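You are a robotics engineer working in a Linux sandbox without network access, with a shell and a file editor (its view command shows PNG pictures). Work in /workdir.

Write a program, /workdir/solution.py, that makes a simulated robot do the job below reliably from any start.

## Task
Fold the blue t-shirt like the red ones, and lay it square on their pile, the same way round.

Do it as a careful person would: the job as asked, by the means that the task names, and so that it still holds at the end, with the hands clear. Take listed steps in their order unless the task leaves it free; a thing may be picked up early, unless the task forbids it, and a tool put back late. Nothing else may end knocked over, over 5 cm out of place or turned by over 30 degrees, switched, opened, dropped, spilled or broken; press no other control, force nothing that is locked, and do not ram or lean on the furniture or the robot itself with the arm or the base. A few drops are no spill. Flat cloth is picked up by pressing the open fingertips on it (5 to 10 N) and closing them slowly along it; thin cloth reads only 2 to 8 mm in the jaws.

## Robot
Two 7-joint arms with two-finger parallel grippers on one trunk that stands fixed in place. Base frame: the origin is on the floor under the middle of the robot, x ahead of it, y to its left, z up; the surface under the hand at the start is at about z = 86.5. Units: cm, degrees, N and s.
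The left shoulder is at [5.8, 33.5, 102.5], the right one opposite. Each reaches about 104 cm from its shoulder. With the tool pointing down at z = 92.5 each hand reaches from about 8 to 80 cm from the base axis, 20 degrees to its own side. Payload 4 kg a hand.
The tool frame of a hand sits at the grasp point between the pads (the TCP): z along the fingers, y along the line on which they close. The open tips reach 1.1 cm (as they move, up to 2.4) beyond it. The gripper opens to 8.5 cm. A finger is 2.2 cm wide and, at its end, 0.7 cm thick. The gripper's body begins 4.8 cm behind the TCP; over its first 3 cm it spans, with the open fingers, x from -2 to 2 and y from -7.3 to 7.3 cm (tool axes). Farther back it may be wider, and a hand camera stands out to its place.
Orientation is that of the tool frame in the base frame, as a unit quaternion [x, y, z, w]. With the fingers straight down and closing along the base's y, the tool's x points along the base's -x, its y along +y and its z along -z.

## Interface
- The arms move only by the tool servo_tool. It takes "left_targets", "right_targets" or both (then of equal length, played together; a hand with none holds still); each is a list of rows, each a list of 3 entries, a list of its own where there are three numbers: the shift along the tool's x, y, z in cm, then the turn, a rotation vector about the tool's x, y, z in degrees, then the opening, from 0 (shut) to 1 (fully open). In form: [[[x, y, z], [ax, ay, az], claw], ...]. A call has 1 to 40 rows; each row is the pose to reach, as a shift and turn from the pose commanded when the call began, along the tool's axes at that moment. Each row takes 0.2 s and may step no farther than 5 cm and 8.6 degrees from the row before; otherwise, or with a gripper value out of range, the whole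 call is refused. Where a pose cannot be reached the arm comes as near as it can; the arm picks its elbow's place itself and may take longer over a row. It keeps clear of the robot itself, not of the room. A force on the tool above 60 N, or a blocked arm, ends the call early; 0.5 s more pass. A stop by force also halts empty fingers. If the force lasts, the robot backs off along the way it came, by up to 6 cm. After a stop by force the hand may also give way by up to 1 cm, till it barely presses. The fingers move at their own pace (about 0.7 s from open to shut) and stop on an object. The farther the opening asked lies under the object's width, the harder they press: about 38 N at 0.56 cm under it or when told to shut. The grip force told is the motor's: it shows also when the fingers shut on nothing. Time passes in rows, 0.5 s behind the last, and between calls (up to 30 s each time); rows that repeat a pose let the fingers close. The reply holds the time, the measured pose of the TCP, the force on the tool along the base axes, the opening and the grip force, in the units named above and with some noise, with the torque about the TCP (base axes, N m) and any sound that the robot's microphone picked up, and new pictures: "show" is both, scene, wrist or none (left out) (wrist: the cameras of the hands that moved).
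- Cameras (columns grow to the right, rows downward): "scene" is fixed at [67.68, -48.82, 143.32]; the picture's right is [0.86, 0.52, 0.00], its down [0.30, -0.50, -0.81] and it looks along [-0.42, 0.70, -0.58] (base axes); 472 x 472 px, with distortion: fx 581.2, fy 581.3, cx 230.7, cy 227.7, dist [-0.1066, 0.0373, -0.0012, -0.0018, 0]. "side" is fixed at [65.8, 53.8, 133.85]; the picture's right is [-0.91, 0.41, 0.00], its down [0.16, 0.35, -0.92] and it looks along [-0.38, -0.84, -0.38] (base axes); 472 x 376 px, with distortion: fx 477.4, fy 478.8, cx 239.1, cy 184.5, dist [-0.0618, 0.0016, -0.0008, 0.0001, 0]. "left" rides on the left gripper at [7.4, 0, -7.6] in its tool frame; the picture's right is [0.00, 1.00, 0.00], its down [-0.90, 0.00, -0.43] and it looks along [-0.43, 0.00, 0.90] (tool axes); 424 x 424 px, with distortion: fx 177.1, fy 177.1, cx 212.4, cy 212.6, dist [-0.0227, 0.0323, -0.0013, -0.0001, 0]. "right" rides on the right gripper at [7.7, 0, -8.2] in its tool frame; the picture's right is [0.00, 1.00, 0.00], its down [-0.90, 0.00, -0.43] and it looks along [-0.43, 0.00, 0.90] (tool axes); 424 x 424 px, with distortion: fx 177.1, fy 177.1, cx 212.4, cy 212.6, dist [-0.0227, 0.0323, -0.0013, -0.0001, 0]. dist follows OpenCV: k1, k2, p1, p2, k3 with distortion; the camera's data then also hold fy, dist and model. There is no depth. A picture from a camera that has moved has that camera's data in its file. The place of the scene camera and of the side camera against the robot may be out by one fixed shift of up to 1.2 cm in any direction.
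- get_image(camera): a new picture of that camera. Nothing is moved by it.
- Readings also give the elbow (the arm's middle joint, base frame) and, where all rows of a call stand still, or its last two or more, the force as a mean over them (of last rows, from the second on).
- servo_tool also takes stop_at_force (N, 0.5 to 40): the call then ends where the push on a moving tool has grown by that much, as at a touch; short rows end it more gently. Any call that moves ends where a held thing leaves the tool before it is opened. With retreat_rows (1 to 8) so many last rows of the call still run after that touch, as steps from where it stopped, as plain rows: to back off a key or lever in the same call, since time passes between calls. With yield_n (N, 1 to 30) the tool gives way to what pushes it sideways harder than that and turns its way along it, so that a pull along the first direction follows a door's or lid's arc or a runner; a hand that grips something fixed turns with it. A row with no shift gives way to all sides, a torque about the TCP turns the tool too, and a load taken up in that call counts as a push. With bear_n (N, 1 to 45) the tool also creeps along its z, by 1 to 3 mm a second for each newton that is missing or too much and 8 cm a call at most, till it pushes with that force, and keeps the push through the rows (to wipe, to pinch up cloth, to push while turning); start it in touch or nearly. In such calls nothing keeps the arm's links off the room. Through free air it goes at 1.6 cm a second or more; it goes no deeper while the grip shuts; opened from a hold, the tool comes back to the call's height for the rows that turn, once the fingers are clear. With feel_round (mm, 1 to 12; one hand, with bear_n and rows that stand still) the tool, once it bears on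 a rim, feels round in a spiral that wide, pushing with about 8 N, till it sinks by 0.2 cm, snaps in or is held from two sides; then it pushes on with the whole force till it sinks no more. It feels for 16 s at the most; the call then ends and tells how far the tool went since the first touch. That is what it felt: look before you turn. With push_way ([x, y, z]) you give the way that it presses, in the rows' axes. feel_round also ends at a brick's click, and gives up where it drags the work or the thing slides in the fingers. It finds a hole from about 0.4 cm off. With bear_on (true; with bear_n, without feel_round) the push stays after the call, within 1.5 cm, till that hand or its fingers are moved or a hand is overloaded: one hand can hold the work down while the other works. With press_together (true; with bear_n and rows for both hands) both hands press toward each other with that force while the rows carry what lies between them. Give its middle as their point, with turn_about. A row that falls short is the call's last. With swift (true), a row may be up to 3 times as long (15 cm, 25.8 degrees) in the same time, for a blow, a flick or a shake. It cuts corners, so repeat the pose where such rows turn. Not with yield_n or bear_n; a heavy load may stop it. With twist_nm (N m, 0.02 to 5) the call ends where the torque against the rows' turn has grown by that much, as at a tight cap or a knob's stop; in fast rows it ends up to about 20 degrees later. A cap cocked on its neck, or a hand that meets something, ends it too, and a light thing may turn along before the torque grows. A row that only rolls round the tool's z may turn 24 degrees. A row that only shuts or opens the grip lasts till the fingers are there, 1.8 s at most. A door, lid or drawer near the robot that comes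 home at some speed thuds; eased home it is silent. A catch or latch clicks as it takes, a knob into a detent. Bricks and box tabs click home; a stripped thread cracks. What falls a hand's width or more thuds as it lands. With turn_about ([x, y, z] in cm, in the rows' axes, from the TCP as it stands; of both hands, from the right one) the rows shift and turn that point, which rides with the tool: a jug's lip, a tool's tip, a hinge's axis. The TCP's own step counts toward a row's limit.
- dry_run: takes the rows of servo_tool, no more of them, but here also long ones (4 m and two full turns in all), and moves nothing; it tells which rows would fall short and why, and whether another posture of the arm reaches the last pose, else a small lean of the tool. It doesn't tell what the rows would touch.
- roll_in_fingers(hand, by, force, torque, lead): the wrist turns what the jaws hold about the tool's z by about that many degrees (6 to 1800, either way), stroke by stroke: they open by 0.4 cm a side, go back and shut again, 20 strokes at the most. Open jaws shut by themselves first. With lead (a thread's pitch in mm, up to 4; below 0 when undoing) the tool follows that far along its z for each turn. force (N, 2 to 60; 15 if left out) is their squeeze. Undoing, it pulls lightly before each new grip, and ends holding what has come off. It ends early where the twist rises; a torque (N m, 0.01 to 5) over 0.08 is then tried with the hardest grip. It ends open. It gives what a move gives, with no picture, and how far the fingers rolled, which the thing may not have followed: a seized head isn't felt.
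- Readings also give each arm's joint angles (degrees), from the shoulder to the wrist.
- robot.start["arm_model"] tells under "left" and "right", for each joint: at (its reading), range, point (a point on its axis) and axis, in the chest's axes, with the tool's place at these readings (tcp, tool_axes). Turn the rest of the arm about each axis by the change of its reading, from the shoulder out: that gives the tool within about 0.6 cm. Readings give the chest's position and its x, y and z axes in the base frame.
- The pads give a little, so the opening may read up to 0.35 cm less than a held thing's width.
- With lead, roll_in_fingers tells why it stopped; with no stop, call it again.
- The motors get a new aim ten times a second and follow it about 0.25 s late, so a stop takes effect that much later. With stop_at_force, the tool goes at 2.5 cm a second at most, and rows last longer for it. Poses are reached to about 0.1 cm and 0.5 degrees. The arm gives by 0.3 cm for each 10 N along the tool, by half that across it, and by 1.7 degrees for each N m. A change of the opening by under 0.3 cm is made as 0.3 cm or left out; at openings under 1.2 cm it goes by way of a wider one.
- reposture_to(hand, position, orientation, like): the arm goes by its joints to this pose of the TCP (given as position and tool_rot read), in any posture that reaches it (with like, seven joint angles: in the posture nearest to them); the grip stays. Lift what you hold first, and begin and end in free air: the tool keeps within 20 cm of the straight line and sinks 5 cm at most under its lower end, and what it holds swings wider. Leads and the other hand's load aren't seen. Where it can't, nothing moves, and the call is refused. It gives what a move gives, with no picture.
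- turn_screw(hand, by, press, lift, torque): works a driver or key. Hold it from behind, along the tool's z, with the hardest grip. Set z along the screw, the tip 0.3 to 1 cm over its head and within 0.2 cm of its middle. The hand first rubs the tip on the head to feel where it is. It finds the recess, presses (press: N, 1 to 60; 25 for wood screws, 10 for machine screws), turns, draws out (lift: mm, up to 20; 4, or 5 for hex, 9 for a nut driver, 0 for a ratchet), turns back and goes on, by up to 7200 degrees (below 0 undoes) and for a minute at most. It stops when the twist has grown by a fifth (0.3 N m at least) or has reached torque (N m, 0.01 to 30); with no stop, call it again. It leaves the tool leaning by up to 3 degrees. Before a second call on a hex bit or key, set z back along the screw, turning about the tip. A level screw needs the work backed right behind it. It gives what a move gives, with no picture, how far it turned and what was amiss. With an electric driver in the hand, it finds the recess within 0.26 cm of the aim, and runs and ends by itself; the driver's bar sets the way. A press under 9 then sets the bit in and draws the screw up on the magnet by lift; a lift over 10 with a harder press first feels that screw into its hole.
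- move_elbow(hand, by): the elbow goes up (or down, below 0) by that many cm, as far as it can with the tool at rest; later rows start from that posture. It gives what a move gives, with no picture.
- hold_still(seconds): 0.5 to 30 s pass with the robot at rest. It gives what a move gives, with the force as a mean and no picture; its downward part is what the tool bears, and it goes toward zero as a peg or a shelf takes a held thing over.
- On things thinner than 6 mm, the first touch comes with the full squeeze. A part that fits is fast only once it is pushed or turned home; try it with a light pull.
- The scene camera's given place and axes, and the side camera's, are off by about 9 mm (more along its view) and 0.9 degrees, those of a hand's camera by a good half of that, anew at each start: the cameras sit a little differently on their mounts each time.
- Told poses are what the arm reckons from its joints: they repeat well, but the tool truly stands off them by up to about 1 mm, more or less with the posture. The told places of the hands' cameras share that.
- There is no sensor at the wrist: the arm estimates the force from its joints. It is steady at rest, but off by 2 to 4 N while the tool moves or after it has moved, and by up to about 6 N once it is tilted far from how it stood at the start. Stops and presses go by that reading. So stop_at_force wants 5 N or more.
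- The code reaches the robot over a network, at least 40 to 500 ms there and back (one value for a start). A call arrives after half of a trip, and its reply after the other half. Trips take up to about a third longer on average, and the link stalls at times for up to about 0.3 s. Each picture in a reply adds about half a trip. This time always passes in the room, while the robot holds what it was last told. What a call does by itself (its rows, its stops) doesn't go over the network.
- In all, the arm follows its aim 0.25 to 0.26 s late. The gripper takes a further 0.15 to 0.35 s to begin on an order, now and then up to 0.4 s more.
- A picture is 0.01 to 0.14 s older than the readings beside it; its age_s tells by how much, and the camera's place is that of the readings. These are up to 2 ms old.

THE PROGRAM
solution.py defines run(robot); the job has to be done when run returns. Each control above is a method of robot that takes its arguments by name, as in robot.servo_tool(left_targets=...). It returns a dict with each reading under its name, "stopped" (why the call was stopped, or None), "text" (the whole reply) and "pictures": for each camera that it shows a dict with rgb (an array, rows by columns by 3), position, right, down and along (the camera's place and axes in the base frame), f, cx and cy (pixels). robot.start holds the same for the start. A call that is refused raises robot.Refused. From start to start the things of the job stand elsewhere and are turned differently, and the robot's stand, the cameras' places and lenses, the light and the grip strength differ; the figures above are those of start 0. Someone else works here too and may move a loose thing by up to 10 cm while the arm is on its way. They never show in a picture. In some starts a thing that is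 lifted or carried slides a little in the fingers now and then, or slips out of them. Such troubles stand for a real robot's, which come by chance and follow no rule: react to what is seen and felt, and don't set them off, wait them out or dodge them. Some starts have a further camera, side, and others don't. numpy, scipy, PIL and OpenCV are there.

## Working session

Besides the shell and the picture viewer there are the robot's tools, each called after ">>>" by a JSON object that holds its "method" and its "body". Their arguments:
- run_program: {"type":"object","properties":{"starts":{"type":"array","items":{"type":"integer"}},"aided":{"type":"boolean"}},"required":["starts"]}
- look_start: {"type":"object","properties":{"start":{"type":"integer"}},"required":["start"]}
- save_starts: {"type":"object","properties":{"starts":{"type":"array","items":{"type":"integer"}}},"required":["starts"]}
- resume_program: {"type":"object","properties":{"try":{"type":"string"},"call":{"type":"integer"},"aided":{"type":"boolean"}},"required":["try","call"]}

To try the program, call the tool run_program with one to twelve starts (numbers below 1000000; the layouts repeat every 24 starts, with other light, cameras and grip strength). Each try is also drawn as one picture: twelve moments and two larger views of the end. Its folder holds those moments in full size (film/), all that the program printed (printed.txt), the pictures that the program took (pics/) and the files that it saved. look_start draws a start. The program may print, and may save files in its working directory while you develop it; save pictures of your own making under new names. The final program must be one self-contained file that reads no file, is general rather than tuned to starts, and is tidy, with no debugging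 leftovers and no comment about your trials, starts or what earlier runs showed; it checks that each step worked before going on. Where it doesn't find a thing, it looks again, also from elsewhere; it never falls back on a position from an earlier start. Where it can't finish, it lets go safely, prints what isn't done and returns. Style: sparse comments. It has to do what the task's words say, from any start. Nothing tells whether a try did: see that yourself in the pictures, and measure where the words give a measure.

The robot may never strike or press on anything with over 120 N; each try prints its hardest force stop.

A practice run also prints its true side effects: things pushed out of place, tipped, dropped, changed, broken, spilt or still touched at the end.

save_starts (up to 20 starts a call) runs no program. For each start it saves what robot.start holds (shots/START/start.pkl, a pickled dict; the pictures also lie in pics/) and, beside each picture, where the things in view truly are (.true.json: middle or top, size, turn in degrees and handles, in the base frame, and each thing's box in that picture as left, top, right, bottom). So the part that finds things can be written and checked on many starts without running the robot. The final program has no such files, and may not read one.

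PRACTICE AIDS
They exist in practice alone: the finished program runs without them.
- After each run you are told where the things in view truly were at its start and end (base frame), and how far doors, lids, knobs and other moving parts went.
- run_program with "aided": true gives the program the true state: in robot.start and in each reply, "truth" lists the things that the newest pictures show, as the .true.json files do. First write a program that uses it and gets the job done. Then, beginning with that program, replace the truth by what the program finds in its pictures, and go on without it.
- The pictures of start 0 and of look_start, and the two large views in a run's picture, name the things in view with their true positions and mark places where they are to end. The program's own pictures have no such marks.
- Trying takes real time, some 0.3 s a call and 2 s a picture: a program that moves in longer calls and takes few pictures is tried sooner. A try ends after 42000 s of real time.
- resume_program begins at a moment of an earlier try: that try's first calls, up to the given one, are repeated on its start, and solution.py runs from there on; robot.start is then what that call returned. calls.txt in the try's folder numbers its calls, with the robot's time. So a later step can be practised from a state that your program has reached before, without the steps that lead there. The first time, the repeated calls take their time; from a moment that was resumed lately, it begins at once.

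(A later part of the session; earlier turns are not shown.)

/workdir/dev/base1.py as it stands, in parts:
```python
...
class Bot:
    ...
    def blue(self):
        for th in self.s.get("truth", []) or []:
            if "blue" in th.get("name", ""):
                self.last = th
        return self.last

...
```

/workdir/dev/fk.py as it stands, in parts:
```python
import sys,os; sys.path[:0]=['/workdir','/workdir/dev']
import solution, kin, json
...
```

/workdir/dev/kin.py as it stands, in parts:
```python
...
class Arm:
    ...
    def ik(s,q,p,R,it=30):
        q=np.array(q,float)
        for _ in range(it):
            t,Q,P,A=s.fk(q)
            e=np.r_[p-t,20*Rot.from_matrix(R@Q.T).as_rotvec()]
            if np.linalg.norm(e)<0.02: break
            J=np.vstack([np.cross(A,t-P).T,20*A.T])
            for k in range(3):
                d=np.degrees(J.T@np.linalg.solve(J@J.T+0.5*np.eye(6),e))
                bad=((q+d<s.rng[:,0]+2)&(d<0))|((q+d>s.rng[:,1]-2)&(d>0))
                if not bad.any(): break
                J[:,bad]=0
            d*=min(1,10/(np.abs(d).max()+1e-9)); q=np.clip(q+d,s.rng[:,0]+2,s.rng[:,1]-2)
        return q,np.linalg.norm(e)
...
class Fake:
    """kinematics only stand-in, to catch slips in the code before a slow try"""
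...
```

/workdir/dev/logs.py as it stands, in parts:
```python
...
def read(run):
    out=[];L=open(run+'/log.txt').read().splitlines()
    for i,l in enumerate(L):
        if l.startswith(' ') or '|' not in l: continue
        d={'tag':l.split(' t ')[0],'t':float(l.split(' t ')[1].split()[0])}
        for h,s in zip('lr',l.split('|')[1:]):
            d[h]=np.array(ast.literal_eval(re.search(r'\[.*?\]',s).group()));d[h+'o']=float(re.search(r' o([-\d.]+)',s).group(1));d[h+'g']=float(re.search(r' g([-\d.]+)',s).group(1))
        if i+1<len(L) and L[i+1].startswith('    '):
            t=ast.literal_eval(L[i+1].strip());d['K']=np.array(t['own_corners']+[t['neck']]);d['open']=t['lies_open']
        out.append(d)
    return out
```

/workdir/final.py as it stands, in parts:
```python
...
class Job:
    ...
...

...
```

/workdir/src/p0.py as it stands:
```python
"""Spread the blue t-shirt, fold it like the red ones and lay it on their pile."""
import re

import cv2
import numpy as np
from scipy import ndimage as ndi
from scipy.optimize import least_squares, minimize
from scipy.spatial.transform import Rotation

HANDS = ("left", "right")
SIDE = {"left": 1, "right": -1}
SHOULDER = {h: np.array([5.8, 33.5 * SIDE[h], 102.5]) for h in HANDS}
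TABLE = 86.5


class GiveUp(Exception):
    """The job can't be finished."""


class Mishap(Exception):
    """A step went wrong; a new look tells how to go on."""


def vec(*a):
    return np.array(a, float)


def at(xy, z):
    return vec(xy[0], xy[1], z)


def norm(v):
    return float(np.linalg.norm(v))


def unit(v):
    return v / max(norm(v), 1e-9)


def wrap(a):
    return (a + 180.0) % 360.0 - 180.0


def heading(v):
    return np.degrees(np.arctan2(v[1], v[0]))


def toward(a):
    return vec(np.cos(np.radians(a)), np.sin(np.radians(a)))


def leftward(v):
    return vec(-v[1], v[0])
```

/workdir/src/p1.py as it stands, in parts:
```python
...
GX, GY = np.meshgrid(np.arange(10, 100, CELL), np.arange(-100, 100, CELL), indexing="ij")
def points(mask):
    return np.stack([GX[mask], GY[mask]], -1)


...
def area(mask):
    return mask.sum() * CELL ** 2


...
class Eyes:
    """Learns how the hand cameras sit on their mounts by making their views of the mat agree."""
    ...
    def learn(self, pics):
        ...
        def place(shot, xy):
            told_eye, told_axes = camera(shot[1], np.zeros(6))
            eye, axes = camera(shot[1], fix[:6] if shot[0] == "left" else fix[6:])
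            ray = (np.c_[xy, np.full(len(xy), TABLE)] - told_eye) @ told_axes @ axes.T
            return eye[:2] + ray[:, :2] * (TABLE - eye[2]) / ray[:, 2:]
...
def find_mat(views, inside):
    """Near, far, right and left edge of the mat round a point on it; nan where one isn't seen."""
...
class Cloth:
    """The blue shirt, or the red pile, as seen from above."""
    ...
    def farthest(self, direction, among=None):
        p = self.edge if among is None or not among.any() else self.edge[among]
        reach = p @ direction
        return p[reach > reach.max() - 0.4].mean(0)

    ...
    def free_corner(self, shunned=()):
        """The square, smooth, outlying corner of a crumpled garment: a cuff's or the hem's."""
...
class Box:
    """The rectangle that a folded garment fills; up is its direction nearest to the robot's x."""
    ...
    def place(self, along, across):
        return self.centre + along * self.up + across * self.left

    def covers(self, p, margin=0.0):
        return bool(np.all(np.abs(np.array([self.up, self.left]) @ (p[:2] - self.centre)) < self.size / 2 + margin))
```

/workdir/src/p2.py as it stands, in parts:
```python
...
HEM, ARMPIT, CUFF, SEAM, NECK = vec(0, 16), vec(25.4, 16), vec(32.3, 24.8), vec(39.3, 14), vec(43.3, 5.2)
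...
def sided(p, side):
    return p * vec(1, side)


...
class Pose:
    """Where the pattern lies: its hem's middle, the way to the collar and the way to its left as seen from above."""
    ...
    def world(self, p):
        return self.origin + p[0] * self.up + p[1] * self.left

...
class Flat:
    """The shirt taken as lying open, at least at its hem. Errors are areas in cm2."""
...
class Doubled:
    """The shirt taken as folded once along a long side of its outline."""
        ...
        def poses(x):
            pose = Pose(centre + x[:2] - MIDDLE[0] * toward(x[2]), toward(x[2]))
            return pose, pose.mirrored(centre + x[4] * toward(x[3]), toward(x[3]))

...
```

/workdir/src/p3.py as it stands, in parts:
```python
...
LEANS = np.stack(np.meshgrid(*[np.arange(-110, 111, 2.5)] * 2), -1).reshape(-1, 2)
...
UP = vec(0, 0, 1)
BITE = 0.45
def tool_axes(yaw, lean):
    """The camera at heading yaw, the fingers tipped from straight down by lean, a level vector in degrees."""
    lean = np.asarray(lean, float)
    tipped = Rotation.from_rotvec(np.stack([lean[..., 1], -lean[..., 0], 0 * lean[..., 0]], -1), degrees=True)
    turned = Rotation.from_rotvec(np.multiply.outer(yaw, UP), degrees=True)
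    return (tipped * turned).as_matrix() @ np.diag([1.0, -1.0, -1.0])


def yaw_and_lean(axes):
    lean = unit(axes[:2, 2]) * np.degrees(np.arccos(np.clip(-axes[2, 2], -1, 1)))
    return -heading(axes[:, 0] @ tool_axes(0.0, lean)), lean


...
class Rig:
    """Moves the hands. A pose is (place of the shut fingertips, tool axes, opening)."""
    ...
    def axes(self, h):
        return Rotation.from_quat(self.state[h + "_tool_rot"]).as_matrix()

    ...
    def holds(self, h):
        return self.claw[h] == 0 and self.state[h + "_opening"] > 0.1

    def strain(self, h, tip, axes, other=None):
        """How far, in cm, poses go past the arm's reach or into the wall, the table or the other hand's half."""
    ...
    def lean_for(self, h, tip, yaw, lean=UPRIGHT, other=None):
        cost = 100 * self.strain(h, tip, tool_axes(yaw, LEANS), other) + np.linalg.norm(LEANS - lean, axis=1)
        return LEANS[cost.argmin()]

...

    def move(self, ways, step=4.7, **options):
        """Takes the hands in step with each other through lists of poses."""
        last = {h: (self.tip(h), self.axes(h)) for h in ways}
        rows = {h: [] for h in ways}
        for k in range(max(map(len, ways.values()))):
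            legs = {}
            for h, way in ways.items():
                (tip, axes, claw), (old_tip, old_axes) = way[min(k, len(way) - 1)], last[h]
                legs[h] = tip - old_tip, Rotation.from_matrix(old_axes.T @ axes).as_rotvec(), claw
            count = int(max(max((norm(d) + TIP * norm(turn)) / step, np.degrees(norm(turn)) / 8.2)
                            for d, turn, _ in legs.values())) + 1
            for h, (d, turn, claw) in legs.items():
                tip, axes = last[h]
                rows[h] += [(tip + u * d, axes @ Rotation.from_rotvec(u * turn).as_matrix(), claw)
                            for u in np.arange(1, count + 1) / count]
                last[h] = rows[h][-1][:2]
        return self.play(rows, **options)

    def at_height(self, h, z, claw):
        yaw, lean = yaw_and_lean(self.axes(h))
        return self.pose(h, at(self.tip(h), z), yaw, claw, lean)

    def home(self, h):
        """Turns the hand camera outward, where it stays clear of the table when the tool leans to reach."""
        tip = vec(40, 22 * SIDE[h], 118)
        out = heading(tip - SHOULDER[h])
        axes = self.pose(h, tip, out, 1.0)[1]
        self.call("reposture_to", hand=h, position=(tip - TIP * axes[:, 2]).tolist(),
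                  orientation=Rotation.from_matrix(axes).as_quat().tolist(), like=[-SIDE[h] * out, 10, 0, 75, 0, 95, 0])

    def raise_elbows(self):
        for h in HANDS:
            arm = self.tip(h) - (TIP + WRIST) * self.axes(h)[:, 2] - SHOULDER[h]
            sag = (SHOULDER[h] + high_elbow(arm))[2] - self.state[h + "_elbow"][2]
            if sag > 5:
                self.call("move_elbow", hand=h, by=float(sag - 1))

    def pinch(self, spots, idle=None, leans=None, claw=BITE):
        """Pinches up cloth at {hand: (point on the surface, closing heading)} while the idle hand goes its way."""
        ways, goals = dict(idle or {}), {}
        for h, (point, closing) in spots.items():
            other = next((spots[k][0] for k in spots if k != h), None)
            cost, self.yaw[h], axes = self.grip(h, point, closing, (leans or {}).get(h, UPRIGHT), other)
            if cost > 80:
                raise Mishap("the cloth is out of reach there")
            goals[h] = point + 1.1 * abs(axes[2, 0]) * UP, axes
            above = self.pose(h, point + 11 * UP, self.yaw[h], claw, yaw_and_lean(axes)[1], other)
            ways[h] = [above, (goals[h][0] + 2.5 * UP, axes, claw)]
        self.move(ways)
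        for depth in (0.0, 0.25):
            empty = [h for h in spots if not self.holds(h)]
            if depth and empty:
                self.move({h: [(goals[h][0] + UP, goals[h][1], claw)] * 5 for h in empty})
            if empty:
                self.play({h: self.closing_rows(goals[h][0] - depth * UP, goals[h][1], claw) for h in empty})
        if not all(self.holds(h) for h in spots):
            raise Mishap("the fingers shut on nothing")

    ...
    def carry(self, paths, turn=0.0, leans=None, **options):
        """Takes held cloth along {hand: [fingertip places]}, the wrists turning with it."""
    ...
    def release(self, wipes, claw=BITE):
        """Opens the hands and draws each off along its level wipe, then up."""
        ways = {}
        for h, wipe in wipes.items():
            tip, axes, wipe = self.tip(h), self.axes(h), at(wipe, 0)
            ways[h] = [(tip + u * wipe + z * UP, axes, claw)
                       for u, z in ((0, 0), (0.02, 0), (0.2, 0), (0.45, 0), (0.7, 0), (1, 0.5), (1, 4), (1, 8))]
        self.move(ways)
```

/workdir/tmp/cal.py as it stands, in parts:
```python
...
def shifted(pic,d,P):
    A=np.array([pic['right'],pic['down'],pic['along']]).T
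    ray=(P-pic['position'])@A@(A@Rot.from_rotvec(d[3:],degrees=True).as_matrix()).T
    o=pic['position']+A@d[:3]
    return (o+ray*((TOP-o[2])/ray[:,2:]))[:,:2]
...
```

```bash
cd /workdir; cat > src/p4.py <<'E'


# ---------------------------------------------------------------- the job

AHEAD, LEFT = vec(1, 0), vec(0, 1)
TIME_LIMIT = 900.0


class Job:
    def __init__(self, robot):
        self.rig, self.eyes = Rig(robot), Eyes()
        self.shots = []
        self.near = self.far = self.left_edge = self.middle = self.pile = self.pile_top = None

    def note(self, text):
        print(f"{self.rig.state['t']:6.1f} s  {text}")

    # ---- looking

    def photograph(self, tips, yaw=0.0, tilt=15.0, idle=None):
        rig, ways = self.rig, dict(idle or {})
        for h, tip in tips.items():
            ways[h] = [rig.at_height(h, max(rig.tip(h)[2], TABLE + 12), rig.claw[h]),
                       rig.pose(h, tip, SIDE[h] * yaw, 1.0, tilt * AHEAD)]
        pictures = rig.move(ways, show="wrist")["pictures"]
        rig.raise_elbows()
        return [(h, pictures[h]) for h in tips]

    def look_over(self, centre, gap=14.0, height=37.0, yaw=0.0):
        return self.photograph({h: vec(centre[0] - 16, SIDE[h] * max(SIDE[h] * centre[1] + gap, -8), TABLE + height)
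                                for h in HANDS}, yaw)

    def aside(self, h):
        """The way for a hand that has nothing to do, out of the other's."""
        rig = self.rig
        tip = vec(32, SIDE[h] * max(SIDE[h] * self.middle[1] + 40, 28), TABLE + 30)
        return {h: [rig.at_height(h, max(rig.tip(h)[2], TABLE + 12), rig.claw[h]), rig.pose(h, tip, 0.0, rig.claw[h])]}

    def on_table(self):
        return (GX > self.near - 6) & (GX < self.far + 6)

    def look(self, height=0.5):
        for shift in (0, -25, -50):
            self.shots = self.look_over(self.middle + shift * LEFT)
            cloth = Cloth(self.eyes.views(self.shots, TABLE + height), within=self.on_table())
            if cloth.found:
                return cloth
        raise GiveUp("the blue t-shirt is not to be seen on the table")

    def survey(self):
        rig = self.rig
        shots = [(h, rig.state["pictures"][h]) for h in HANDS]
        self.eyes.learn(dict(shots))
        for h in HANDS:
            rig.home(h)
        for centre, gap in ((vec(54, 0), 26), (vec(60, 12), 22), (vec(60, -12), 22)):
            shots += self.look_over(centre, gap, 40)
            self.eyes.learn(dict(shots[-2:]))
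            views = self.eyes.views(shots, TABLE)
            cloth = Cloth(views[2:])
            if cloth.found:
                self.near, self.far, _, self.left_edge = find_mat(views, cloth.centre)
                if np.isfinite(self.near + self.far + self.left_edge):
                    break
        else:
            raise GiveUp("the blue t-shirt or the mat under it is not to be seen")
        rig.wall = self.far + 6.5
        self.middle = vec((self.near + self.far) / 2, np.clip(0, self.left_edge - 43, self.left_edge - 27))
        for height, yaw in ((27, 70), (21, -60)):
            self.eyes.learn(dict(self.look_over(self.middle + 15 * AHEAD, 22, height, yaw)))
        self.near, self.far = find_mat(self.eyes.views(shots, TABLE), cloth.centre)[:2]
        self.find_pile(shots)

    def look_down_on(self, point):
        """Two pictures side by side from above a place, by the right hand."""
        return [shot for dy in (7, -7) for shot in self.photograph(
            {"right": at(point + vec(-6, dy), TABLE + 34)}, tilt=20.0, idle=self.aside("left"))]

    def height_of(self, shots, dye):
        """The level at which a garment's stripes fall together in two pictures."""
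        levels, gaps = (TABLE + 3, TABLE + 7), []
        for z in levels:
            marks = [Cloth([view], dye, self.on_table()).stripes for view in self.eyes.views(shots, z)]
            if min(map(area, marks)) < 8:
                return None
            gaps.append(np.diff([np.quantile(GY[m], [0.1, 0.5, 0.9]).mean() for m in marks])[0])
        return levels[0] + (levels[1] - levels[0]) * gaps[0] / (gaps[0] - gaps[1])

    def find_pile(self, shots=()):
        guess = self.pile.centre if self.pile else None
        for shift in (-25, -45, None):
            if guess is None:
                red = Cloth(self.eyes.views(shots, TABLE + 3), "red", (GX > self.near) & (GX < self.far))
                guess = red.centre if red.found else None
            if guess is not None:
                for _ in range(2):
                    shots = self.look_down_on(guess)
                    top = self.height_of(shots, "red")
                    red = Cloth(self.eyes.views(shots, top or TABLE + 3), "red", (GX > self.near - 2) & (GX < self.far))
                    if not red.found:
                        break
                    if top and norm(red.centre - guess) < 5:
                        self.pile, self.pile_top = Box(red), top
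                        if (points(red.stripes).mean(0) - red.centre) @ self.pile.up > 0:
                            raise GiveUp("the pile's collars point at the robot, and it can't lay a shirt that way")
                        return
                    guess = red.centre
            if shift:
                shots, guess = self.look_over(self.middle + shift * LEFT), None
        raise GiveUp("the pile of red t-shirts is not to be seen")

    # ---- handling cloth

    def surface(self, p, layers=0.0):
        return at(p, (self.pile_top + 0.3 if self.pile.covers(p, 1.5) else TABLE) + layers)

    def pinch_one(self, point, closing, path):
        """Pinches with the hand that reaches the point and the path after it more easily."""
        rig = self.rig

        def effort(h):
            cost, yaw, _ = rig.grip(h, point, closing)
            return cost + np.mean([(norm(rig.lean_for(h, p, yaw)) / 40) ** 2 for p in path])
        h = min(HANDS, key=effort)
        rig.pinch({h: (point, closing)}, self.aside(HANDS[h == "left"]))
        return h

    def drag_out(self, point, inward):
        """Hangs the shirt from one point and lays it out leftward, so that it lies long."""
        rig, x = self.rig, self.middle[0]
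        start = max(self.middle[1] - 28, self.pile.centre[1] + self.pile.size[1] / 2 + 12)
        path = [at(point, TABLE + 22), vec(x - 3, (point[1] + start) / 2, TABLE + 49), vec(x - 3, start, TABLE + 49),
                vec(x, start + 11, TABLE + 42), vec(x, start + 46, TABLE + 6), vec(x, start + 51, TABLE + 1)]
        h = self.pinch_one(self.surface(point), heading(inward), path[2::3])
        rig.carry({h: path}, turn=(90 - rig.yaw[h]) % 180 - 90)
        rig.release({h: 3 * LEFT})

    def stretch_out(self, grips, span, drop, end, way):
        """Hangs the shirt taut between two (point, outward) grips and lays it down moving the given way along x."""
        rig = self.rig
        grips = dict(zip(HANDS, sorted(grips, key=lambda g: -g[0][1])))
        skew = wrap(heading(grips["left"][0] - grips["right"][0]) - 90)
        if abs(skew) > 55:
            raise Mishap("the two corners lie one behind the other")
        rig.pinch({h: (self.surface(p), heading(out)) for h, (p, out) in grips.items()})
        start = end - way * (drop + 5)
        line = ((np.clip(start, self.near + 8, self.far - 12), drop + 4), (start, drop + 4),
                (start + 9 * way, drop - 3), (end - 4 * way, 4), (end, 0.8))
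        paths = {h: [rig.tip(h) + 10 * UP] + [vec(x, self.middle[1] + SIDE[h] * span / 2, TABLE + z) for x, z in line]
                 for h in HANDS}
        rig.carry(paths, turn=-skew)
        rig.release({h: vec(2.5 * way, 2.5 * SIDE[h]) for h in HANDS})

    def fold_over(self, starts, ends, layers, lift):
        """Turns a flap over on a low path whose long ramp down keeps it from rolling up."""
        rig, paths, leans = self.rig, {}, {}
        for h in starts:
            a, b = starts[h], ends[h]
            peak, first = max(0.27 * norm(b - a), lift + 1.5), yaw_and_lean(rig.axes(h))[1]
            profile = ((0.06, 0.4 * peak), (0.18, 0.8 * peak), (0.33, peak), (0.5, peak),
                       (0.75, 0.4 * lift + 0.6 * peak), (0.92, 0.85 * lift + 0.15 * peak), (1, lift))
            paths[h] = [at(a + u * (b - a), TABLE + layers + z) for u, z in profile]
            leans[h] = [(1 - u) * first + u * 30 * unit(a - b) for u, _ in profile]
        rig.carry(paths, leans=leans, step=3.0)
        rig.release({h: 2.5 * unit(ends[h] - starts[h]) for h in starts}, claw=0.35)

    def let_go(self):
        """Sets down whatever is held, over the mat, and frees the hands."""
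        rig = self.rig
        for _ in range(2):
            try:
                held = [h for h in HANDS if rig.holds(h)]
                if held and max(rig.tip(h)[2] for h in held) > TABLE + 8:
                    centre = np.mean([rig.tip(h) for h in held], 0)
                    shift = at(self.middle - centre[:2], 0)
                    rig.carry({h: [at(rig.tip(h) + shift, max(rig.tip(h)[2], TABLE + 12)),
                                   at(rig.tip(h) + shift + 6 * vec(1, 0, 0), TABLE + 8)] for h in held})
            except Mishap:
                pass
            try:
                rig.move({h: [(rig.tip(h), rig.axes(h), BITE)] * 4
                          + [rig.at_height(h, max(rig.tip(h)[2], TABLE + 16), BITE)] for h in HANDS})
                return
            except Mishap:
                continue

    # ---- spreading

    def spread(self):
        """Works the shirt until it lies open and face down, its collar toward the robot; returns its pose."""
        dragged, retries, shunned = False, 0, []
        while self.rig.state["t"] < TIME_LIMIT:
            cloth = self.look()
            flat = Flat(cloth)
            pose, corner = flat.pose, None
            hem_open = flat.hem_error < 100 and flat.top_error < 360
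            facing = pose.up[0] if flat.face_up else -pose.up[0]
            self.note(f"area {area(cloth.mask):.0f}, hem error {flat.hem_error:.0f}, top error {flat.top_error:.0f}, "
                      f"face {'up' if flat.face_up else 'down'}, collar at {heading(pose.up):.0f} degrees")
            after_drag, dragged = dragged, False
            try:
                if hem_open and facing > 0.6:
                    smooth = flat.hem_error < 40 + 10 * retries and flat.top_error < 75 + 30 * retries
                    if not flat.face_up and smooth and facing > 0.96 and self.near + 36 < pose.origin[0] < self.far + 1:
                        return pose, cloth
                    retries += not flat.face_up
                    self.note("laying it out by the hem")
                    self.stretch_out([self.hem_grip(cloth, pose, s) for s in (1, -1)], 27.5, 40, self.near + 41, 1)
                    continue
                if hem_open:
                    side = -np.sign(pose.left[1])
                    corner = cloth.corner(pose.world(sided(CUFF, side)), side * pose.left, 8)
                elif after_drag and np.ptp(cloth.edge[:, 1]) > 38:
                    self.note("stretching it between its ends")
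                    lead = cloth.farthest(LEFT)
                    along = unit(lead - cloth.edge[np.linalg.norm(cloth.edge - lead, axis=1).argmax()])
                    tail = cloth.farthest(-along)
                    a, b = lead + 2.0 * cloth.inward(lead), tail + 1.4 * cloth.inward(tail, 3.0)
                    self.stretch_out([(a, along), (b, tail - b)], min(norm(a - b) + 2, 47.5), 24, max(self.near + 6, 33), -1)
                    continue
                elif area(cloth.mask) > 880 and (doubled := Doubled(cloth)).error < 115:
                    self.note("laying it out by the sleeves")
                    tips = [cloth.corner(tip, out, 6) for tip, out in doubled.cuffs]
                    grips = [(tip + 2.0 * cloth.inward(tip), -cloth.inward(tip)) for tip in tips]
                    self.stretch_out(grips, 41.5, 32, self.near + 35.5, 1)
                    continue
            except Mishap as why:
                self.note(str(why))
                self.let_go()
                if "behind" not in str(why):
                    dragged = after_drag
                    continue
            self.note("hanging it from a corner")
            corner = cloth.free_corner(shunned) if corner is None else corner
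            inward = unit(cloth.inward(corner) + unit(cloth.centre - corner))
            try:
                self.drag_out(corner + 3.0 * inward, inward)
                dragged, retries, shunned = True, 0, []
            except Mishap as why:
                self.note(str(why))
                self.let_go()
                shunned.append(corner)
        raise GiveUp("the blue t-shirt would not lie open")

    @staticmethod
    def hem_grip(cloth, pose, side):
        out = unit(side * pose.left - pose.up)
        return cloth.corner(pose.world(sided(HEM, side)), out) - 2.0 * out, out

    # ---- folding

    def fold_in(self, pose, point, line, layers=0.0, lift=1.5):
        """Folds the cloth at a point of the pattern over the lengthwise line at that distance from the middle."""
        a = pose.world(point)
        b = pose.world(vec(point[0], 2 * np.sign(point[1]) * line - point[1]))
        h = self.pinch_one(self.surface(a, layers), heading(pose.left), [at(b, TABLE + 2)])
        self.fold_over({h: a}, {h: b}, layers, lift)

    def fold_sides(self, pose, cloth):
        half = self.pile.size[1] / 2
        for attempt in range(7):
            local = pose.local(cloth.edge)
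            low = (local[:, 0] < 8) & (np.abs(local[:, 1]) > half + 3.0)
            wide = np.abs(local[:, 1]) > half + (1.2 if attempt < 5 else 1.8)
            self.note(f"reaches out to {local[:, 1].min():.1f} and {local[:, 1].max():.1f} cm")
            if not wide.any():
                return cloth
            try:
                for side in (-1, 1):
                    mine = side * local[:, 1] > 0
                    if low.any():
                        if (low & mine).any():
                            corner = pose.local(cloth.farthest(side * pose.left - pose.up, low & mine))
                            self.fold_in(pose, corner + vec(1.5, -1.3 * side), half + 0.1)
                    elif (wide & mine).any():
                        tip = pose.local(cloth.farthest(side * pose.left + 0.15 * pose.up, wide & mine))
                        reach = abs(tip[1]) - half
                        point = tip + pose.local(pose.origin + 1.7 * cloth.inward(pose.world(tip)))
                        self.fold_in(pose, point, half + 0.4 if reach > 5 else half - 1.0, 0.0, 2.0)
            except Mishap as why:
                self.note(str(why))
                self.let_go()
            cloth = self.look(1.0)
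            if Box(cloth).size.max() < 37:
                break
        raise Mishap("the sides would not fold in")

    def fold_hem(self, pose, cloth):
        local = pose.local(cloth.points)
        hem, top = np.quantile(local[np.abs(local[:, 1]) < 7, 0], 0.01) - 0.4, local[:, 0].max()
        edges = np.quantile(local[local[:, 0] < hem + 6, 1], [0.02, 0.98])
        reach = max((edges[1] - edges[0]) / 2 - 1.8, 7.3)
        grip, fold = hem + 1.6, top - self.pile.size[0]
        starts = {h: pose.world(vec(grip, edges.mean() - SIDE[h] * reach)) for h in HANDS}
        ends = {h: pose.world(vec(2 * fold - grip - 1.4, -SIDE[h] * reach)) for h in HANDS}
        self.rig.pinch({h: (self.surface(starts[h], 0.15), heading(pose.left)) for h in HANDS})
        self.fold_over(starts, ends, 0.15, 3.0)

    # ---- stacking

    def stack(self, parcel):
        """Hangs the parcel from its fold and lays it over backward, collar first, which turns its front up."""
        rig, pile = self.rig, self.pile
        length, reach = parcel.size[0], max(parcel.size[1] / 2 - 2.0, 7.0)
        starts = {h: parcel.place(length / 2 - 1.2, SIDE[h] * reach) for h in HANDS}
        near = -length / 2 + 1.2
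        line = ((near + length - 1, length + 2.5), (near + length - 4, length - 1.5), (near + length / 2, length / 2),
                (near + 3, 4.0), (near, 2.0))
        lays = {h: [at(pile.place(x, SIDE[h] * reach), self.pile_top + z) for x, z in line] for h in HANDS}
        leans = {h: rig.lean_for(h, lays[h][-1], -90.0) for h in HANDS}
        rig.pinch({h: (self.surface(starts[h], 0.4), heading(parcel.up)) for h in HANDS}, leans=leans, claw=0.55)
        first = {h: yaw_and_lean(rig.axes(h))[1] for h in HANDS}
        top = lays["left"][0][2]
        lifts = {h: [at(starts[h] - 2 * parcel.up, TABLE + 7), at(starts[h] - 9 * parcel.up, TABLE + 17),
                     at(starts[h] - 13 * parcel.up, top)] for h in HANDS}
        between = {h: [lifts[h][-1] + u * (lays[h][0] - lifts[h][-1]) for u in (0.35, 0.7, 1, 1, 1, 1)] for h in HANDS}
        rig.carry({h: lifts[h] + between[h] for h in HANDS}, wrap(heading(pile.up) - heading(parcel.up)),
                  {h: [first[h]] * 9 for h in HANDS}, step=3.5)
        rig.carry({h: lays[h][1:] for h in HANDS},
                  leans={h: [first[h] + t * pile.up for t in (0, 10, 20, 25)] for h in HANDS}, step=2.5)
        rig.release({h: -2.0 * pile.up for h in HANDS})

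    def inspect(self):
        shots = self.look_down_on(self.pile.centre)
        top = self.height_of(shots, "blue")
        cloth = Cloth(self.eyes.views(shots, self.pile_top + 1.5), within=self.on_table())
        if not cloth.found:
            raise Mishap("the blue t-shirt is not on the pile")
        box = Box(cloth)
        self.note(f"on the pile: size {box.size.round(1)} for {self.pile.size.round(1)}, off by "
                  f"{(box.centre - self.pile.centre).round(1)}, turned {heading(box.up) - heading(self.pile.up):.0f}, "
                  f"overhang {box.overhang:.1f}, fill {box.fill:.2f}, top {top}")

    def do(self):
        self.survey()
        self.note(f"mat {self.near:.1f} to {self.far:.1f}, left {self.left_edge:.1f}; pile {self.pile.centre.round(1)} "
                  f"size {self.pile.size.round(1)} top {self.pile_top:.1f} at {heading(self.pile.up):.1f}")
        while self.rig.state["t"] < TIME_LIMIT:
            try:
                pose, cloth = self.spread()
                cloth = self.fold_sides(pose, cloth)
                self.fold_hem(pose, cloth)
                self.find_pile()
                parcel = Box(self.look(2.0))
                self.note(f"parcel {parcel.size.round(1)} at {heading(parcel.up):.0f}, overhang {parcel.overhang:.1f}")
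                self.stack(parcel)
                self.inspect()
                return
            except Mishap as why:
                self.note(str(why))
                self.let_go()
        raise GiveUp("time ran out")


def run(robot):
    job = Job(robot)
    try:
        job.do()
    except (GiveUp, Mishap, robot.Refused) as why:
        job.let_go()
        print(f"Not done: the blue t-shirt is not folded on the pile; {why}.")
E
cat > dev/tail.py <<'E'


# ---- development only: record every call
import pickle as _pickle, time as _time
TIME_LIMIT = 330.0
_run = run


class _Recorder:
    def __init__(self, robot):
        self._robot, self.Refused, self.start, self._t0 = robot, robot.Refused, robot.start, _time.time()
        self._n = 0
        self._save("start", {}, robot.start)

    def _save(self, name, args, r):
        with open("rec.pkl", "ab") as f:
            _pickle.dump((name, args, dict(r)), f)
        with open("log.txt", "a") as f:
            print(self._n, name, "t", r.get("t"), "real %.0f" % (_time.time() - self._t0), r.get("stopped") or "", *[
                f"| {h[0]} {r[h + '_position']} F{r[h + '_wrist_force']} o{r[h + '_opening']} q{[round(a) for a in r[h + '_joint angles']]}"
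                for h in HANDS if h + "_position" in r], "SHORT " + r["text"][-200:].replace("\n", " ") if "short" in r.get("text", "") else "", file=f)
        self._n += 1

    def __getattr__(self, name):
        def call(**args):
            r = getattr(self._robot, name)(**args)
            self._save(name, args, r)
            return r
        return call


def run(robot):
    _run(robot if robot.__class__.__name__ in ("Fake", "Replay") else _Recorder(robot))
E
cat > build.sh <<'E'
#!/bin/sh
cd /workdir
cat src/p0.py src/p1.py src/p2.py src/p3.py src/p4.py > final.py
if [ "$1" = final ]; then cp final.py solution.py; else cat final.py dev/tail.py > solution.py; fi
python3 -m py_compile solution.py
E
chmod +x build.sh; ./build.sh
cat > dev/fk2.py <<'E'
"""kinematic walk through every motion of the job with made-up cloth places"""
import sys,os; sys.path[:0]=['/workdir','/workdir/dev']
import numpy as np, kin, solution as S
from solution import *
class F(kin.Fake):
    def servo_tool(s,**kw):
        s.v=False; s.worst={}; 
        r=super().servo_tool(**kw); return r
    def move_elbow(s,hand,by): return s.out()
F.__name__='Fake'
import io,contextlib,re
for n in sys.argv[1:]:
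    f=kin.Fake(int(n)); f.move_elbow=lambda hand,by: f.out()
    T=f.start['truth']; blue=[t for t in T if 'blue' in t['name']][0]
    sh=[(h,f.start['pictures'][h]) for h in HANDS]
    J=Job(f); R=J.rig
    lay={0:(35,28),9:(35,23),2:(40,28),22:(40,68),10:(30,78),11:(35,73),23:(25,48)}[int(n)]
    J.near,J.left_edge=lay; J.far=J.near+45.8; R.wall=J.far+6.5
    J.middle=vec(J.near+22.9,np.clip(0,J.left_edge-43,J.left_edge-27)); mx,my=J.middle
    def box(c,size):
        b=Box.__new__(Box); b.centre=c; b.size=size; b.up=vec(1,0); b.left=vec(0,1); return b
    J.pile=box(vec(J.near+14.5,J.left_edge-82),vec(22.9,18.9)); J.pile_top=90.7
    pose=Pose(vec(J.near+42,my),vec(-1,0))
    class C: points=np.array([pose.world(vec(a,b)) for a in np.arange(0,43.3,.5) for b in np.arange(-9.3,9.4,.5)])
    steps=[('home',lambda:[R.home(h) for h in HANDS]),('wide',lambda:J.look_over(vec(54,0),26,40)),
     ('cal',lambda:[J.look_over(J.middle+15*AHEAD,22,a,b) for a,b in((27,70),(21,-60))]),('pile',lambda:J.look_down_on(J.pile.centre)),('look',lambda:J.look_over(J.middle)),
     ('drag',lambda:J.drag_out(vec(*blue['own_corners'][3][:2]),vec(0,1))),('look',lambda:J.look_over(J.middle)),
     ('stretch',lambda:J.stretch_out([(vec(mx,max(my-28,J.left_edge-60.5)+51),LEFT),(vec(mx+3,max(my-28,J.left_edge-60.5)+6),LEFT)],47,24,max(J.near+6,33),-1)),('look',lambda:J.look_over(J.middle)),
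     ('SS',lambda:J.stretch_out([(vec(max(J.near+6,33),my+22),LEFT),(vec(max(J.near+6,33)+27,my-11),toward(-30))],41.5,32,J.near+35.5,1)),('look',lambda:J.look_over(J.middle)),
     ('HH',lambda:J.stretch_out([(vec(J.near+4,my+14.5),toward(135)),(vec(J.near+4,my-14.5),toward(45))],27.5,40,J.near+41,1)),('look',lambda:J.look_over(J.middle)),
     ('hems',lambda:[J.fold_in(pose,vec(1.5,14.5*s),9.5) for s in(-1,1)]),('look',lambda:J.look_over(J.middle)),
     ('sleeves',lambda:[J.fold_in(pose,vec(32,21*s),9.9) for s in(-1,1)]),('look',lambda:J.look_over(J.middle)),
     ('hem',lambda:J.fold_hem(pose,C)),('pile',lambda:J.look_down_on(J.pile.centre)),('look',lambda:J.look_over(J.middle)),
     ('stack',lambda:J.stack(box(vec(J.near+10.5,my),vec(22.9,18.9)))),('pile',lambda:J.look_down_on(J.pile.centre))]
    print('==',n,lay)
    for name,fn in steps:
        o=io.StringIO()
        with contextlib.redirect_stdout(o):
            try: fn()
            except Mishap as e: print('MISHAP',e)
        t=o.getvalue(); errs=[float(x) for x in re.findall(r'err ([\d.]+)',t)] or [0]; gap=[int(x) for x in re.findall(r'gap (\d+)',t)] or [99]
        if os.environ.get('V')==name: print(t)
        print(f"{name}:{max(errs):.1f}/{min(gap)}{' '+t[t.index('MISHAP'):].strip() if 'MISHAP' in t else ''}",end='  ',flush=True)
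    print(' t',f.s['t'])
E
time python3 dev/fk2.py 0 22 2>&1 | tail -20
```

```text
== 0 (35, 28)
home:0.0/99  wide:0.0/44  cal:0.0/44  pile:0.0/44  look:0.0/28  drag:0.3/27  look:0.0/25  stretch:0.0/30  look:0.0/28  SS:0.0/29  look:0.0/28  HH:0.6/27  look:0.0/26  hems:8.1/16  look:1.0/28  sleeves:14.0/3  look:0.0/28  hem:4.1/18 MISHAP a move was refused: row 0 2.342763746798421 9.501468664261894  pile:1.0/18  look:0.0/28  stack:0.0/21  pile:0.0/22   t 195.9
== 22 (40, 68)
home:0.0/99  wide:0.0/44  cal:0.0/42  pile:0.0/42  look:0.0/31  drag:0.0/23  look:0.0/31  stretch:0.0/33  look:0.0/31  SS:1.2/32  look:0.0/19  HH:0.9/7  look:0.0/17  hems:0.0/14  look:0.0/20  sleeves:0.0/14  look:0.0/20  hem:0.0/6  pile:0.0/5  look:0.0/24  stack:0.0/17  pile:0.0/18   t 200.8
real	0m8.940s
user	0m8.743s
sys	0m0.276s
```

```bash
cd /workdir; V=hems python3 dev/fk2.py 0 | grep "\[" | cut -c1-220; V=sleeves python3 dev/fk2.py 0 | grep "\[" | cut -c1-220;  V=HH python3 dev/fk2.py 22 | grep "\[" | cut -c1-220; V=hem python3 dev/fk2.py 22 | grep "\[" | cut -c1-220;V=SS python3 dev/fk2.py 22 | grep "\[" | cut -c1-220
```

```text
home:0.0/99  wide:0.0/44  cal:0.0/44  pile:0.0/44  look:0.0/28  drag:0.3/27  look:0.0/25  stretch:0.0/30  look:0.0/28  SS:0.0/29  look:0.0/28  HH:0.6/27  look:0.0/26     [27] t101.7 n17 gap 28 l err 0.0 q[28, 63, 49, 34,
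   [28] t105.0 n12 gap 55 l err 0.0 q[28, 64, 49, 37, -42, 82, -1] elb[40, 16, 120]
   [29] t107.3 n7 gap 42 l err 0.0 q[45, 67, 58, 37, -34, 75, -17] elb[34, 6, 118]
   [30] t109.8 n8 gap 44 l err 0.0 q[35, 69, 59, 5, -36, 97, -26] elb[39, 11, 117]
   [31] t115.9 n26 gap 16 l err 0.0 q[75, -22, 57, 87, 19, 105, -15] elb[3, 48, 142] r err 2.9 q[171, -70, 97, 48, 75, 87, -42] elb[45, -38, 117]
   [32] t119.2 n12 gap 66 r err 2.8 q[171, -73, 97, 49, 77, 86, -42] elb[46, -38, 116]
   [33] t121.5 n7 gap 56 r err 8.1 q[171, -78, 84, 74, 103, 84, -62] elb[47, -38, 112]
   [34] t124.0 n8 gap 56 r err 1.8 q[173, -64, 95, 67, 87, 77, -60] elb[43, -37, 122]
home:0.0/99  wide:0.0/44  cal:0.0/44  pile:0.0/44  look:0.0/28  drag:0.3/27  look:0.0/25  stretch:0.0/30  look:0.0/28  SS:0.0/29  look:0.0/28  HH:0.6/27  look:0.0/26  hems:8.1/16  look:1.0/28     [36] t130.6 n13 gap 29 l
   [37] t133.9 n12 gap 58 l err 0.0 q[51, 30, 49, 108, -28, 54, 14] elb[20, 17, 139]
   [38] t137.4 n13 gap 27 l err 0.0 q[71, 61, 51, 55, -18, 96, -29] elb[19, -2, 123]
   [39] t139.9 n8 gap 24 l err 0.0 q[67, 60, 51, 38, -18, 112, -30] elb[21, 0, 123]
   [40] t144.4 n18 gap 3 l err 0.0 q[84, -28, 56, 87, 24, 108, -23] elb[5, 52, 140] r err 0.0 q[148, -45, 102, 107, 47, 70, -59] elb[31, -47, 133]
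   [41] t147.7 n12 gap 62 r err 0.0 q[149, -47, 105, 109, 50, 67, -61] elb[33, -47, 132]
   [42] t151.2 n13 gap 48 r err 14.0 q[171, -61, 88, 95, 62, 90, -83] elb[42, -38, 123]
   [43] t153.7 n8 gap 47 r err 1.5 q[172, -53, 87, 85, 55, 94, -78] elb[39, -36, 128]
home:0.0/99  wide:0.0/44  cal:0.0/42  pile:0.0/42  look:0.0/31  drag:0.0/23  look:0.0/31  stretch:0.0/33  look:0.0/31  SS:1.2/32  look:0.0/19     [22] t83.8 n18 gap 7 l err 0.0 q[40, 65, 107, 111, -60, 96, 32] elb[36, 9,
   [23] t87.1 n12 gap 7 l err 0.0 q[40, 67, 105, 113, -63, 94, 33] elb[37, 9, 118] r err 0.0 q[27, 53, -49, 69, 39, 74, 55] elb[36, -19, 128]
   [24] t93.8 n29 gap 7 l err 0.0 q[9, 66, 60, 36, -57, 81, -22] elb[44, 28, 119] r err 0.0 q[21, 69, -44, 36, 53, 53, 79] elb[43, -20, 118]
   [25] t96.3 n8 gap 30 l err 0.9 q[-3, 69, 92, 6, -92, 96, -35] elb[45, 36, 117] r err 0.0 q[23, 69, -47, 18, 50, 66, 92] elb[42, -18, 118]
home:0.0/99  wide:0.0/44  cal:0.0/42  pile:0.0/42  look:0.0/31  drag:0.0/23  look:0.0/31  stretch:0.0/33  look:0.0/31  SS:1.2/32  look:0.0/19  HH:0.9/7  look:0.0/17  hems:0.0/14  look:0.0/20  sleeves:0.0/14  look:0.0/20 
   [46] t160.8 n12 gap 15 l err 0.0 q[18, 72, 82, 39, -77, 88, 21] elb[45, 22, 115] r err 0.0 q[33, 70, -29, 34, 59, 48, -50] elb[39, -12, 117]
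   [47] t165.3 n18 gap 7 l err 0.0 q[65, 49, 109, 134, -71, 68, 78] elb[21, 4, 130] r err 0.0 q[50, 43, -29, 81, 56, 60, -86] elb[25, -11, 133]
   [48] t167.8 n8 gap 6 l err 0.0 q[75, 44, 126, 127, -56, 75, 69] elb[15, 5, 132] r err 0.0 q[51, 37, -32, 76, 51, 69, -80] elb[22, -14, 136]
home:0.0/99  wide:0.0/44  cal:0.0/42  pile:0.0/42  look:0.0/31  drag:0.0/23  look:0.0/31  stretch:0.0/33  look:0.0/31     [17] t63.5 n11 gap 32 l err 0.0 q[-22, 24, -4, 102, 2, 54, 19] elb[22, 40, 141] r err 0.0 q[23, 65
   [18] t66.8 n12 gap 43 l err 0.0 q[-22, 26, -4, 104, 2, 50, 19] elb[23, 40, 140] r err 0.0 q[23, 67, -39, 35, 32, 60, 8] elb[42, -19, 120]
   [19] t73.7 n30 gap 41 l err 0.0 q[-14, 61, -13, 35, 11, 80, 48] elb[41, 43, 123] r err 0.0 q[22, 63, -28, 35, 30, 66, -28] elb[41, -20, 122]
   [20] t76.2 n8 gap 43 l err 1.2 q[-6, 69, 93, 11, -90, 104, 59] elb[45, 38, 117] r err 0.0 q[24, 68, -28, 9, 29, 85, -18] elb[42, -18, 119]
```

```bash
cd /workdir; python3 - <<'E'
s=open('src/p3.py').read()
s=s.replace('''            ways[h] = [above, (goals[h][0] + 2.5 * UP, axes, claw)]''','''            ways[h] = [self.cleared(h), above, (goals[h][0] + 2.5 * UP, axes, claw)]''')
s=s.replace('''    def at_height(self, h, z, claw):
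        yaw, lean = yaw_and_lean(self.axes(h))
        return self.pose(h, at(self.tip(h), z), yaw, claw, lean)
''','''    def shifted(self, h, shift, claw):
        yaw, lean = yaw_and_lean(self.axes(h))
        return self.pose(h, self.tip(h) + shift, yaw, claw, lean)

    def cleared(self, h):
        """The hand's pose, raised if need be to pass over what lies on the table."""
        short = TABLE + 10 - self.tip(h)[2]
        return self.shifted(h, (short + 1) * UP, self.claw[h]) if short > 0 else (self.tip(h), self.axes(h), self.claw[h])
''')
s=s.replace('''            tip, axes, wipe = self.tip(h), self.axes(h), at(wipe, 0)
            ways[h] = [(tip + u * wipe + z * UP, axes, claw)
                       for u, z in ((0, 0), (0.02, 0), (0.2, 0), (0.45, 0), (0.7, 0), (1, 0.5), (1, 4), (1, 8))]''','''            ways[h] = [self.shifted(h, at(u * wipe, z), claw)
                       for u, z in ((0, 0), (0.02, 0), (0.2, 0), (0.45, 0), (0.7, 0), (1, 0.5), (1, 4), (1, 12))]''')
s=s.replace('''        cost = 100 * self.strain(h, tip, tool_axes(yaw, LEANS), other) + np.linalg.norm(LEANS - lean, axis=1)
        return LEANS[cost.argmin()]''','''        leans = np.vstack([lean, LEANS])
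        cost = 100 * self.strain(h, tip, tool_axes(yaw, leans), other) + np.linalg.norm(leans - lean, axis=1)
        return leans[cost.argmin()]''')
s=s.replace('''    def move(self, ways, step=4.7, **options):
        """Takes the hands in step with each other through lists of poses."""''','''    def move(self, ways, step=4.7, **options):
        """Takes the hands, in step with each other, through lists of poses."""''')
open('src/p3.py','w').write(s)
s=open('src/p4.py').read()
s=s.replace('''            ways[h] = [rig.at_height(h, max(rig.tip(h)[2], TABLE + 12), rig.claw[h]),
                       rig.pose(h, tip, SIDE[h] * yaw, 1.0, tilt * AHEAD)]''','''            ways[h] = [rig.cleared(h), rig.pose(h, tip, SIDE[h] * yaw, 1.0, tilt * AHEAD)]''')
s=s.replace('''        return {h: [rig.at_height(h, max(rig.tip(h)[2], TABLE + 12), rig.claw[h]), rig.pose(h, tip, 0.0, rig.claw[h])]}''','''        return {h: [rig.cleared(h), rig.pose(h, tip, 0.0, rig.claw[h])]}''')
s=s.replace('''                rig.move({h: [(rig.tip(h), rig.axes(h), BITE)] * 4
                          + [rig.at_height(h, max(rig.tip(h)[2], TABLE + 16), BITE)] for h in HANDS})''','''                rig.move({h: [(rig.tip(h), rig.axes(h), BITE)] * 4 + [(*rig.cleared(h)[:2], BITE)] for h in HANDS})''')
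open('src/p4.py','w').write(s)
s=open('dev/kin.py').read()
s=s.replace('''            if np.linalg.norm(e)<0.02: break
''','''            if np.linalg.norm(e)<0.02 and _>2: break
''')
s=s.replace('''            d*=min(1,10/''','''            if _<2:
                g=np.zeros(7); g[:3]=np.cross(A[:3],P[3]-P[:3])[:,2]; g[2]-=0.05*q[2]
                d+=0.4*(g-np.linalg.pinv(J)@(J@g))
            d*=min(1,10/''')
open('dev/kin.py','w').write(s)
E
./build.sh; python3 dev/fk2.py 0 9 2 22 10 11 23
```

```text
== 0 (35, 28)
home:0.0/99  wide:0.0/44  cal:0.0/44  pile:0.0/44  look:0.0/28  drag:0.0/28  look:0.0/25  stretch:0.0/28  look:0.0/28  SS:0.0/28  look:0.0/28  HH:0.0/27  look:0.0/28  hems:0.0/28  look:0.0/28  sleeves:0.0/24  look:0.0/25  hem:0.0/15  pile:0.0/15  look:0.0/28  stack:0.0/17  pile:0.0/17   t 202.8
== 9 (35, 23)
home:0.0/99  wide:0.0/44  cal:0.0/44  pile:0.0/44  look:0.0/28  drag:0.0/27  look:0.0/25  stretch:0.0/28  look:0.0/28  SS:0.0/28  look:0.0/28  HH:0.0/27  look:0.0/28  hems:0.0/28  look:0.0/28  sleeves:0.0/23  look:0.0/23  hem:0.0/15  pile:0.0/15  look:0.0/28  stack:0.0/16  pile:0.0/17   t 203.0
== 2 (40, 28)
home:0.0/99  wide:0.0/44  cal:0.0/44  pile:0.0/44  look:0.0/28  drag:0.0/28  look:0.0/26  stretch:0.0/28  look:0.0/28  SS:0.0/28  look:0.0/28  HH:0.0/27  look:0.0/28  hems:0.0/28  look:0.0/28  sleeves:0.0/24  look:0.0/24  hem:0.0/15  pile:0.0/15  look:0.0/28  stack:0.0/21  pile:0.0/21   t 203.6
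== 22 (40, 68)
home:0.0/99  wide:0.0/44  cal:0.0/43  pile:0.0/43  look:0.0/31  drag:0.0/31  look:0.0/31  stretch:0.0/31  look:0.0/31  SS:0.0/31  look:0.0/31  HH:0.0/29  look:0.0/31  hems:0.0/31  look:0.0/31  sleeves:0.0/31  look:0.0/31  hem:0.0/15  pile:0.0/15  look:0.0/31  stack:0.0/17  pile:0.0/18   t 201.2
== 10 (30, 78)
home:0.0/99  wide:0.0/44  cal:0.0/37  pile:0.0/42  look:0.0/36  drag:0.0/36  look:0.0/36  stretch:0.0/34  look:0.0/36  SS:0.0/30  look:0.0/36  HH:0.0/26  look:0.0/34  hems:0.0/36  look:0.0/36  sleeves:0.0/36  look:0.0/36  hem:0.0/11  pile:0.0/14  look:0.0/36  stack:0.0/17  pile:0.0/17   t 201.2
== 11 (35, 73)
home:0.0/99  wide:0.0/44  cal:0.0/40  pile:0.0/41  look:0.0/34  drag:0.0/34  look:0.0/34  stretch:0.0/34  look:0.0/34  SS:0.0/34  look:0.0/34  HH:0.0/28  look:0.0/34  hems:0.0/34  look:0.0/34  sleeves:0.0/34  look:0.0/34  hem:0.0/15  pile:0.0/16  look:0.0/34  stack:0.0/17  pile:0.0/18   t 201.4
== 23 (25, 48)
home:0.0/99  wide:0.0/44  cal:0.0/44  pile:0.0/44  look:0.0/28  drag:0.0/20  look:0.0/19  stretch:0.0/28  look:0.0/28  SS:0.0/28  look:0.0/28  HH:0.0/28  look:0.0/28  hems:0.0/28  look:0.0/28  sleeves:0.0/20  look:0.0/22  hem:0.0/15  pile:0.0/15  look:0.0/28  stack:0.0/18  pile:0.0/18   t 203.4
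```

```bash
cd /workdir; cat >> solution.py <<'E'


def _only(self):
    self.survey()
    self.note(f"mat {self.near:.1f} to {self.far:.1f}, left {self.left_edge:.1f}; pile {self.pile.centre.round(1)} "
              f"size {self.pile.size.round(1)} top {self.pile_top:.1f} at {heading(self.pile.up):.1f} over {self.pile.overhang:.1f} fill {self.pile.fill:.2f}")
    self.note(str(self.look().free_corner()))
Job.do = _only
E
```

```text
(no output)
```

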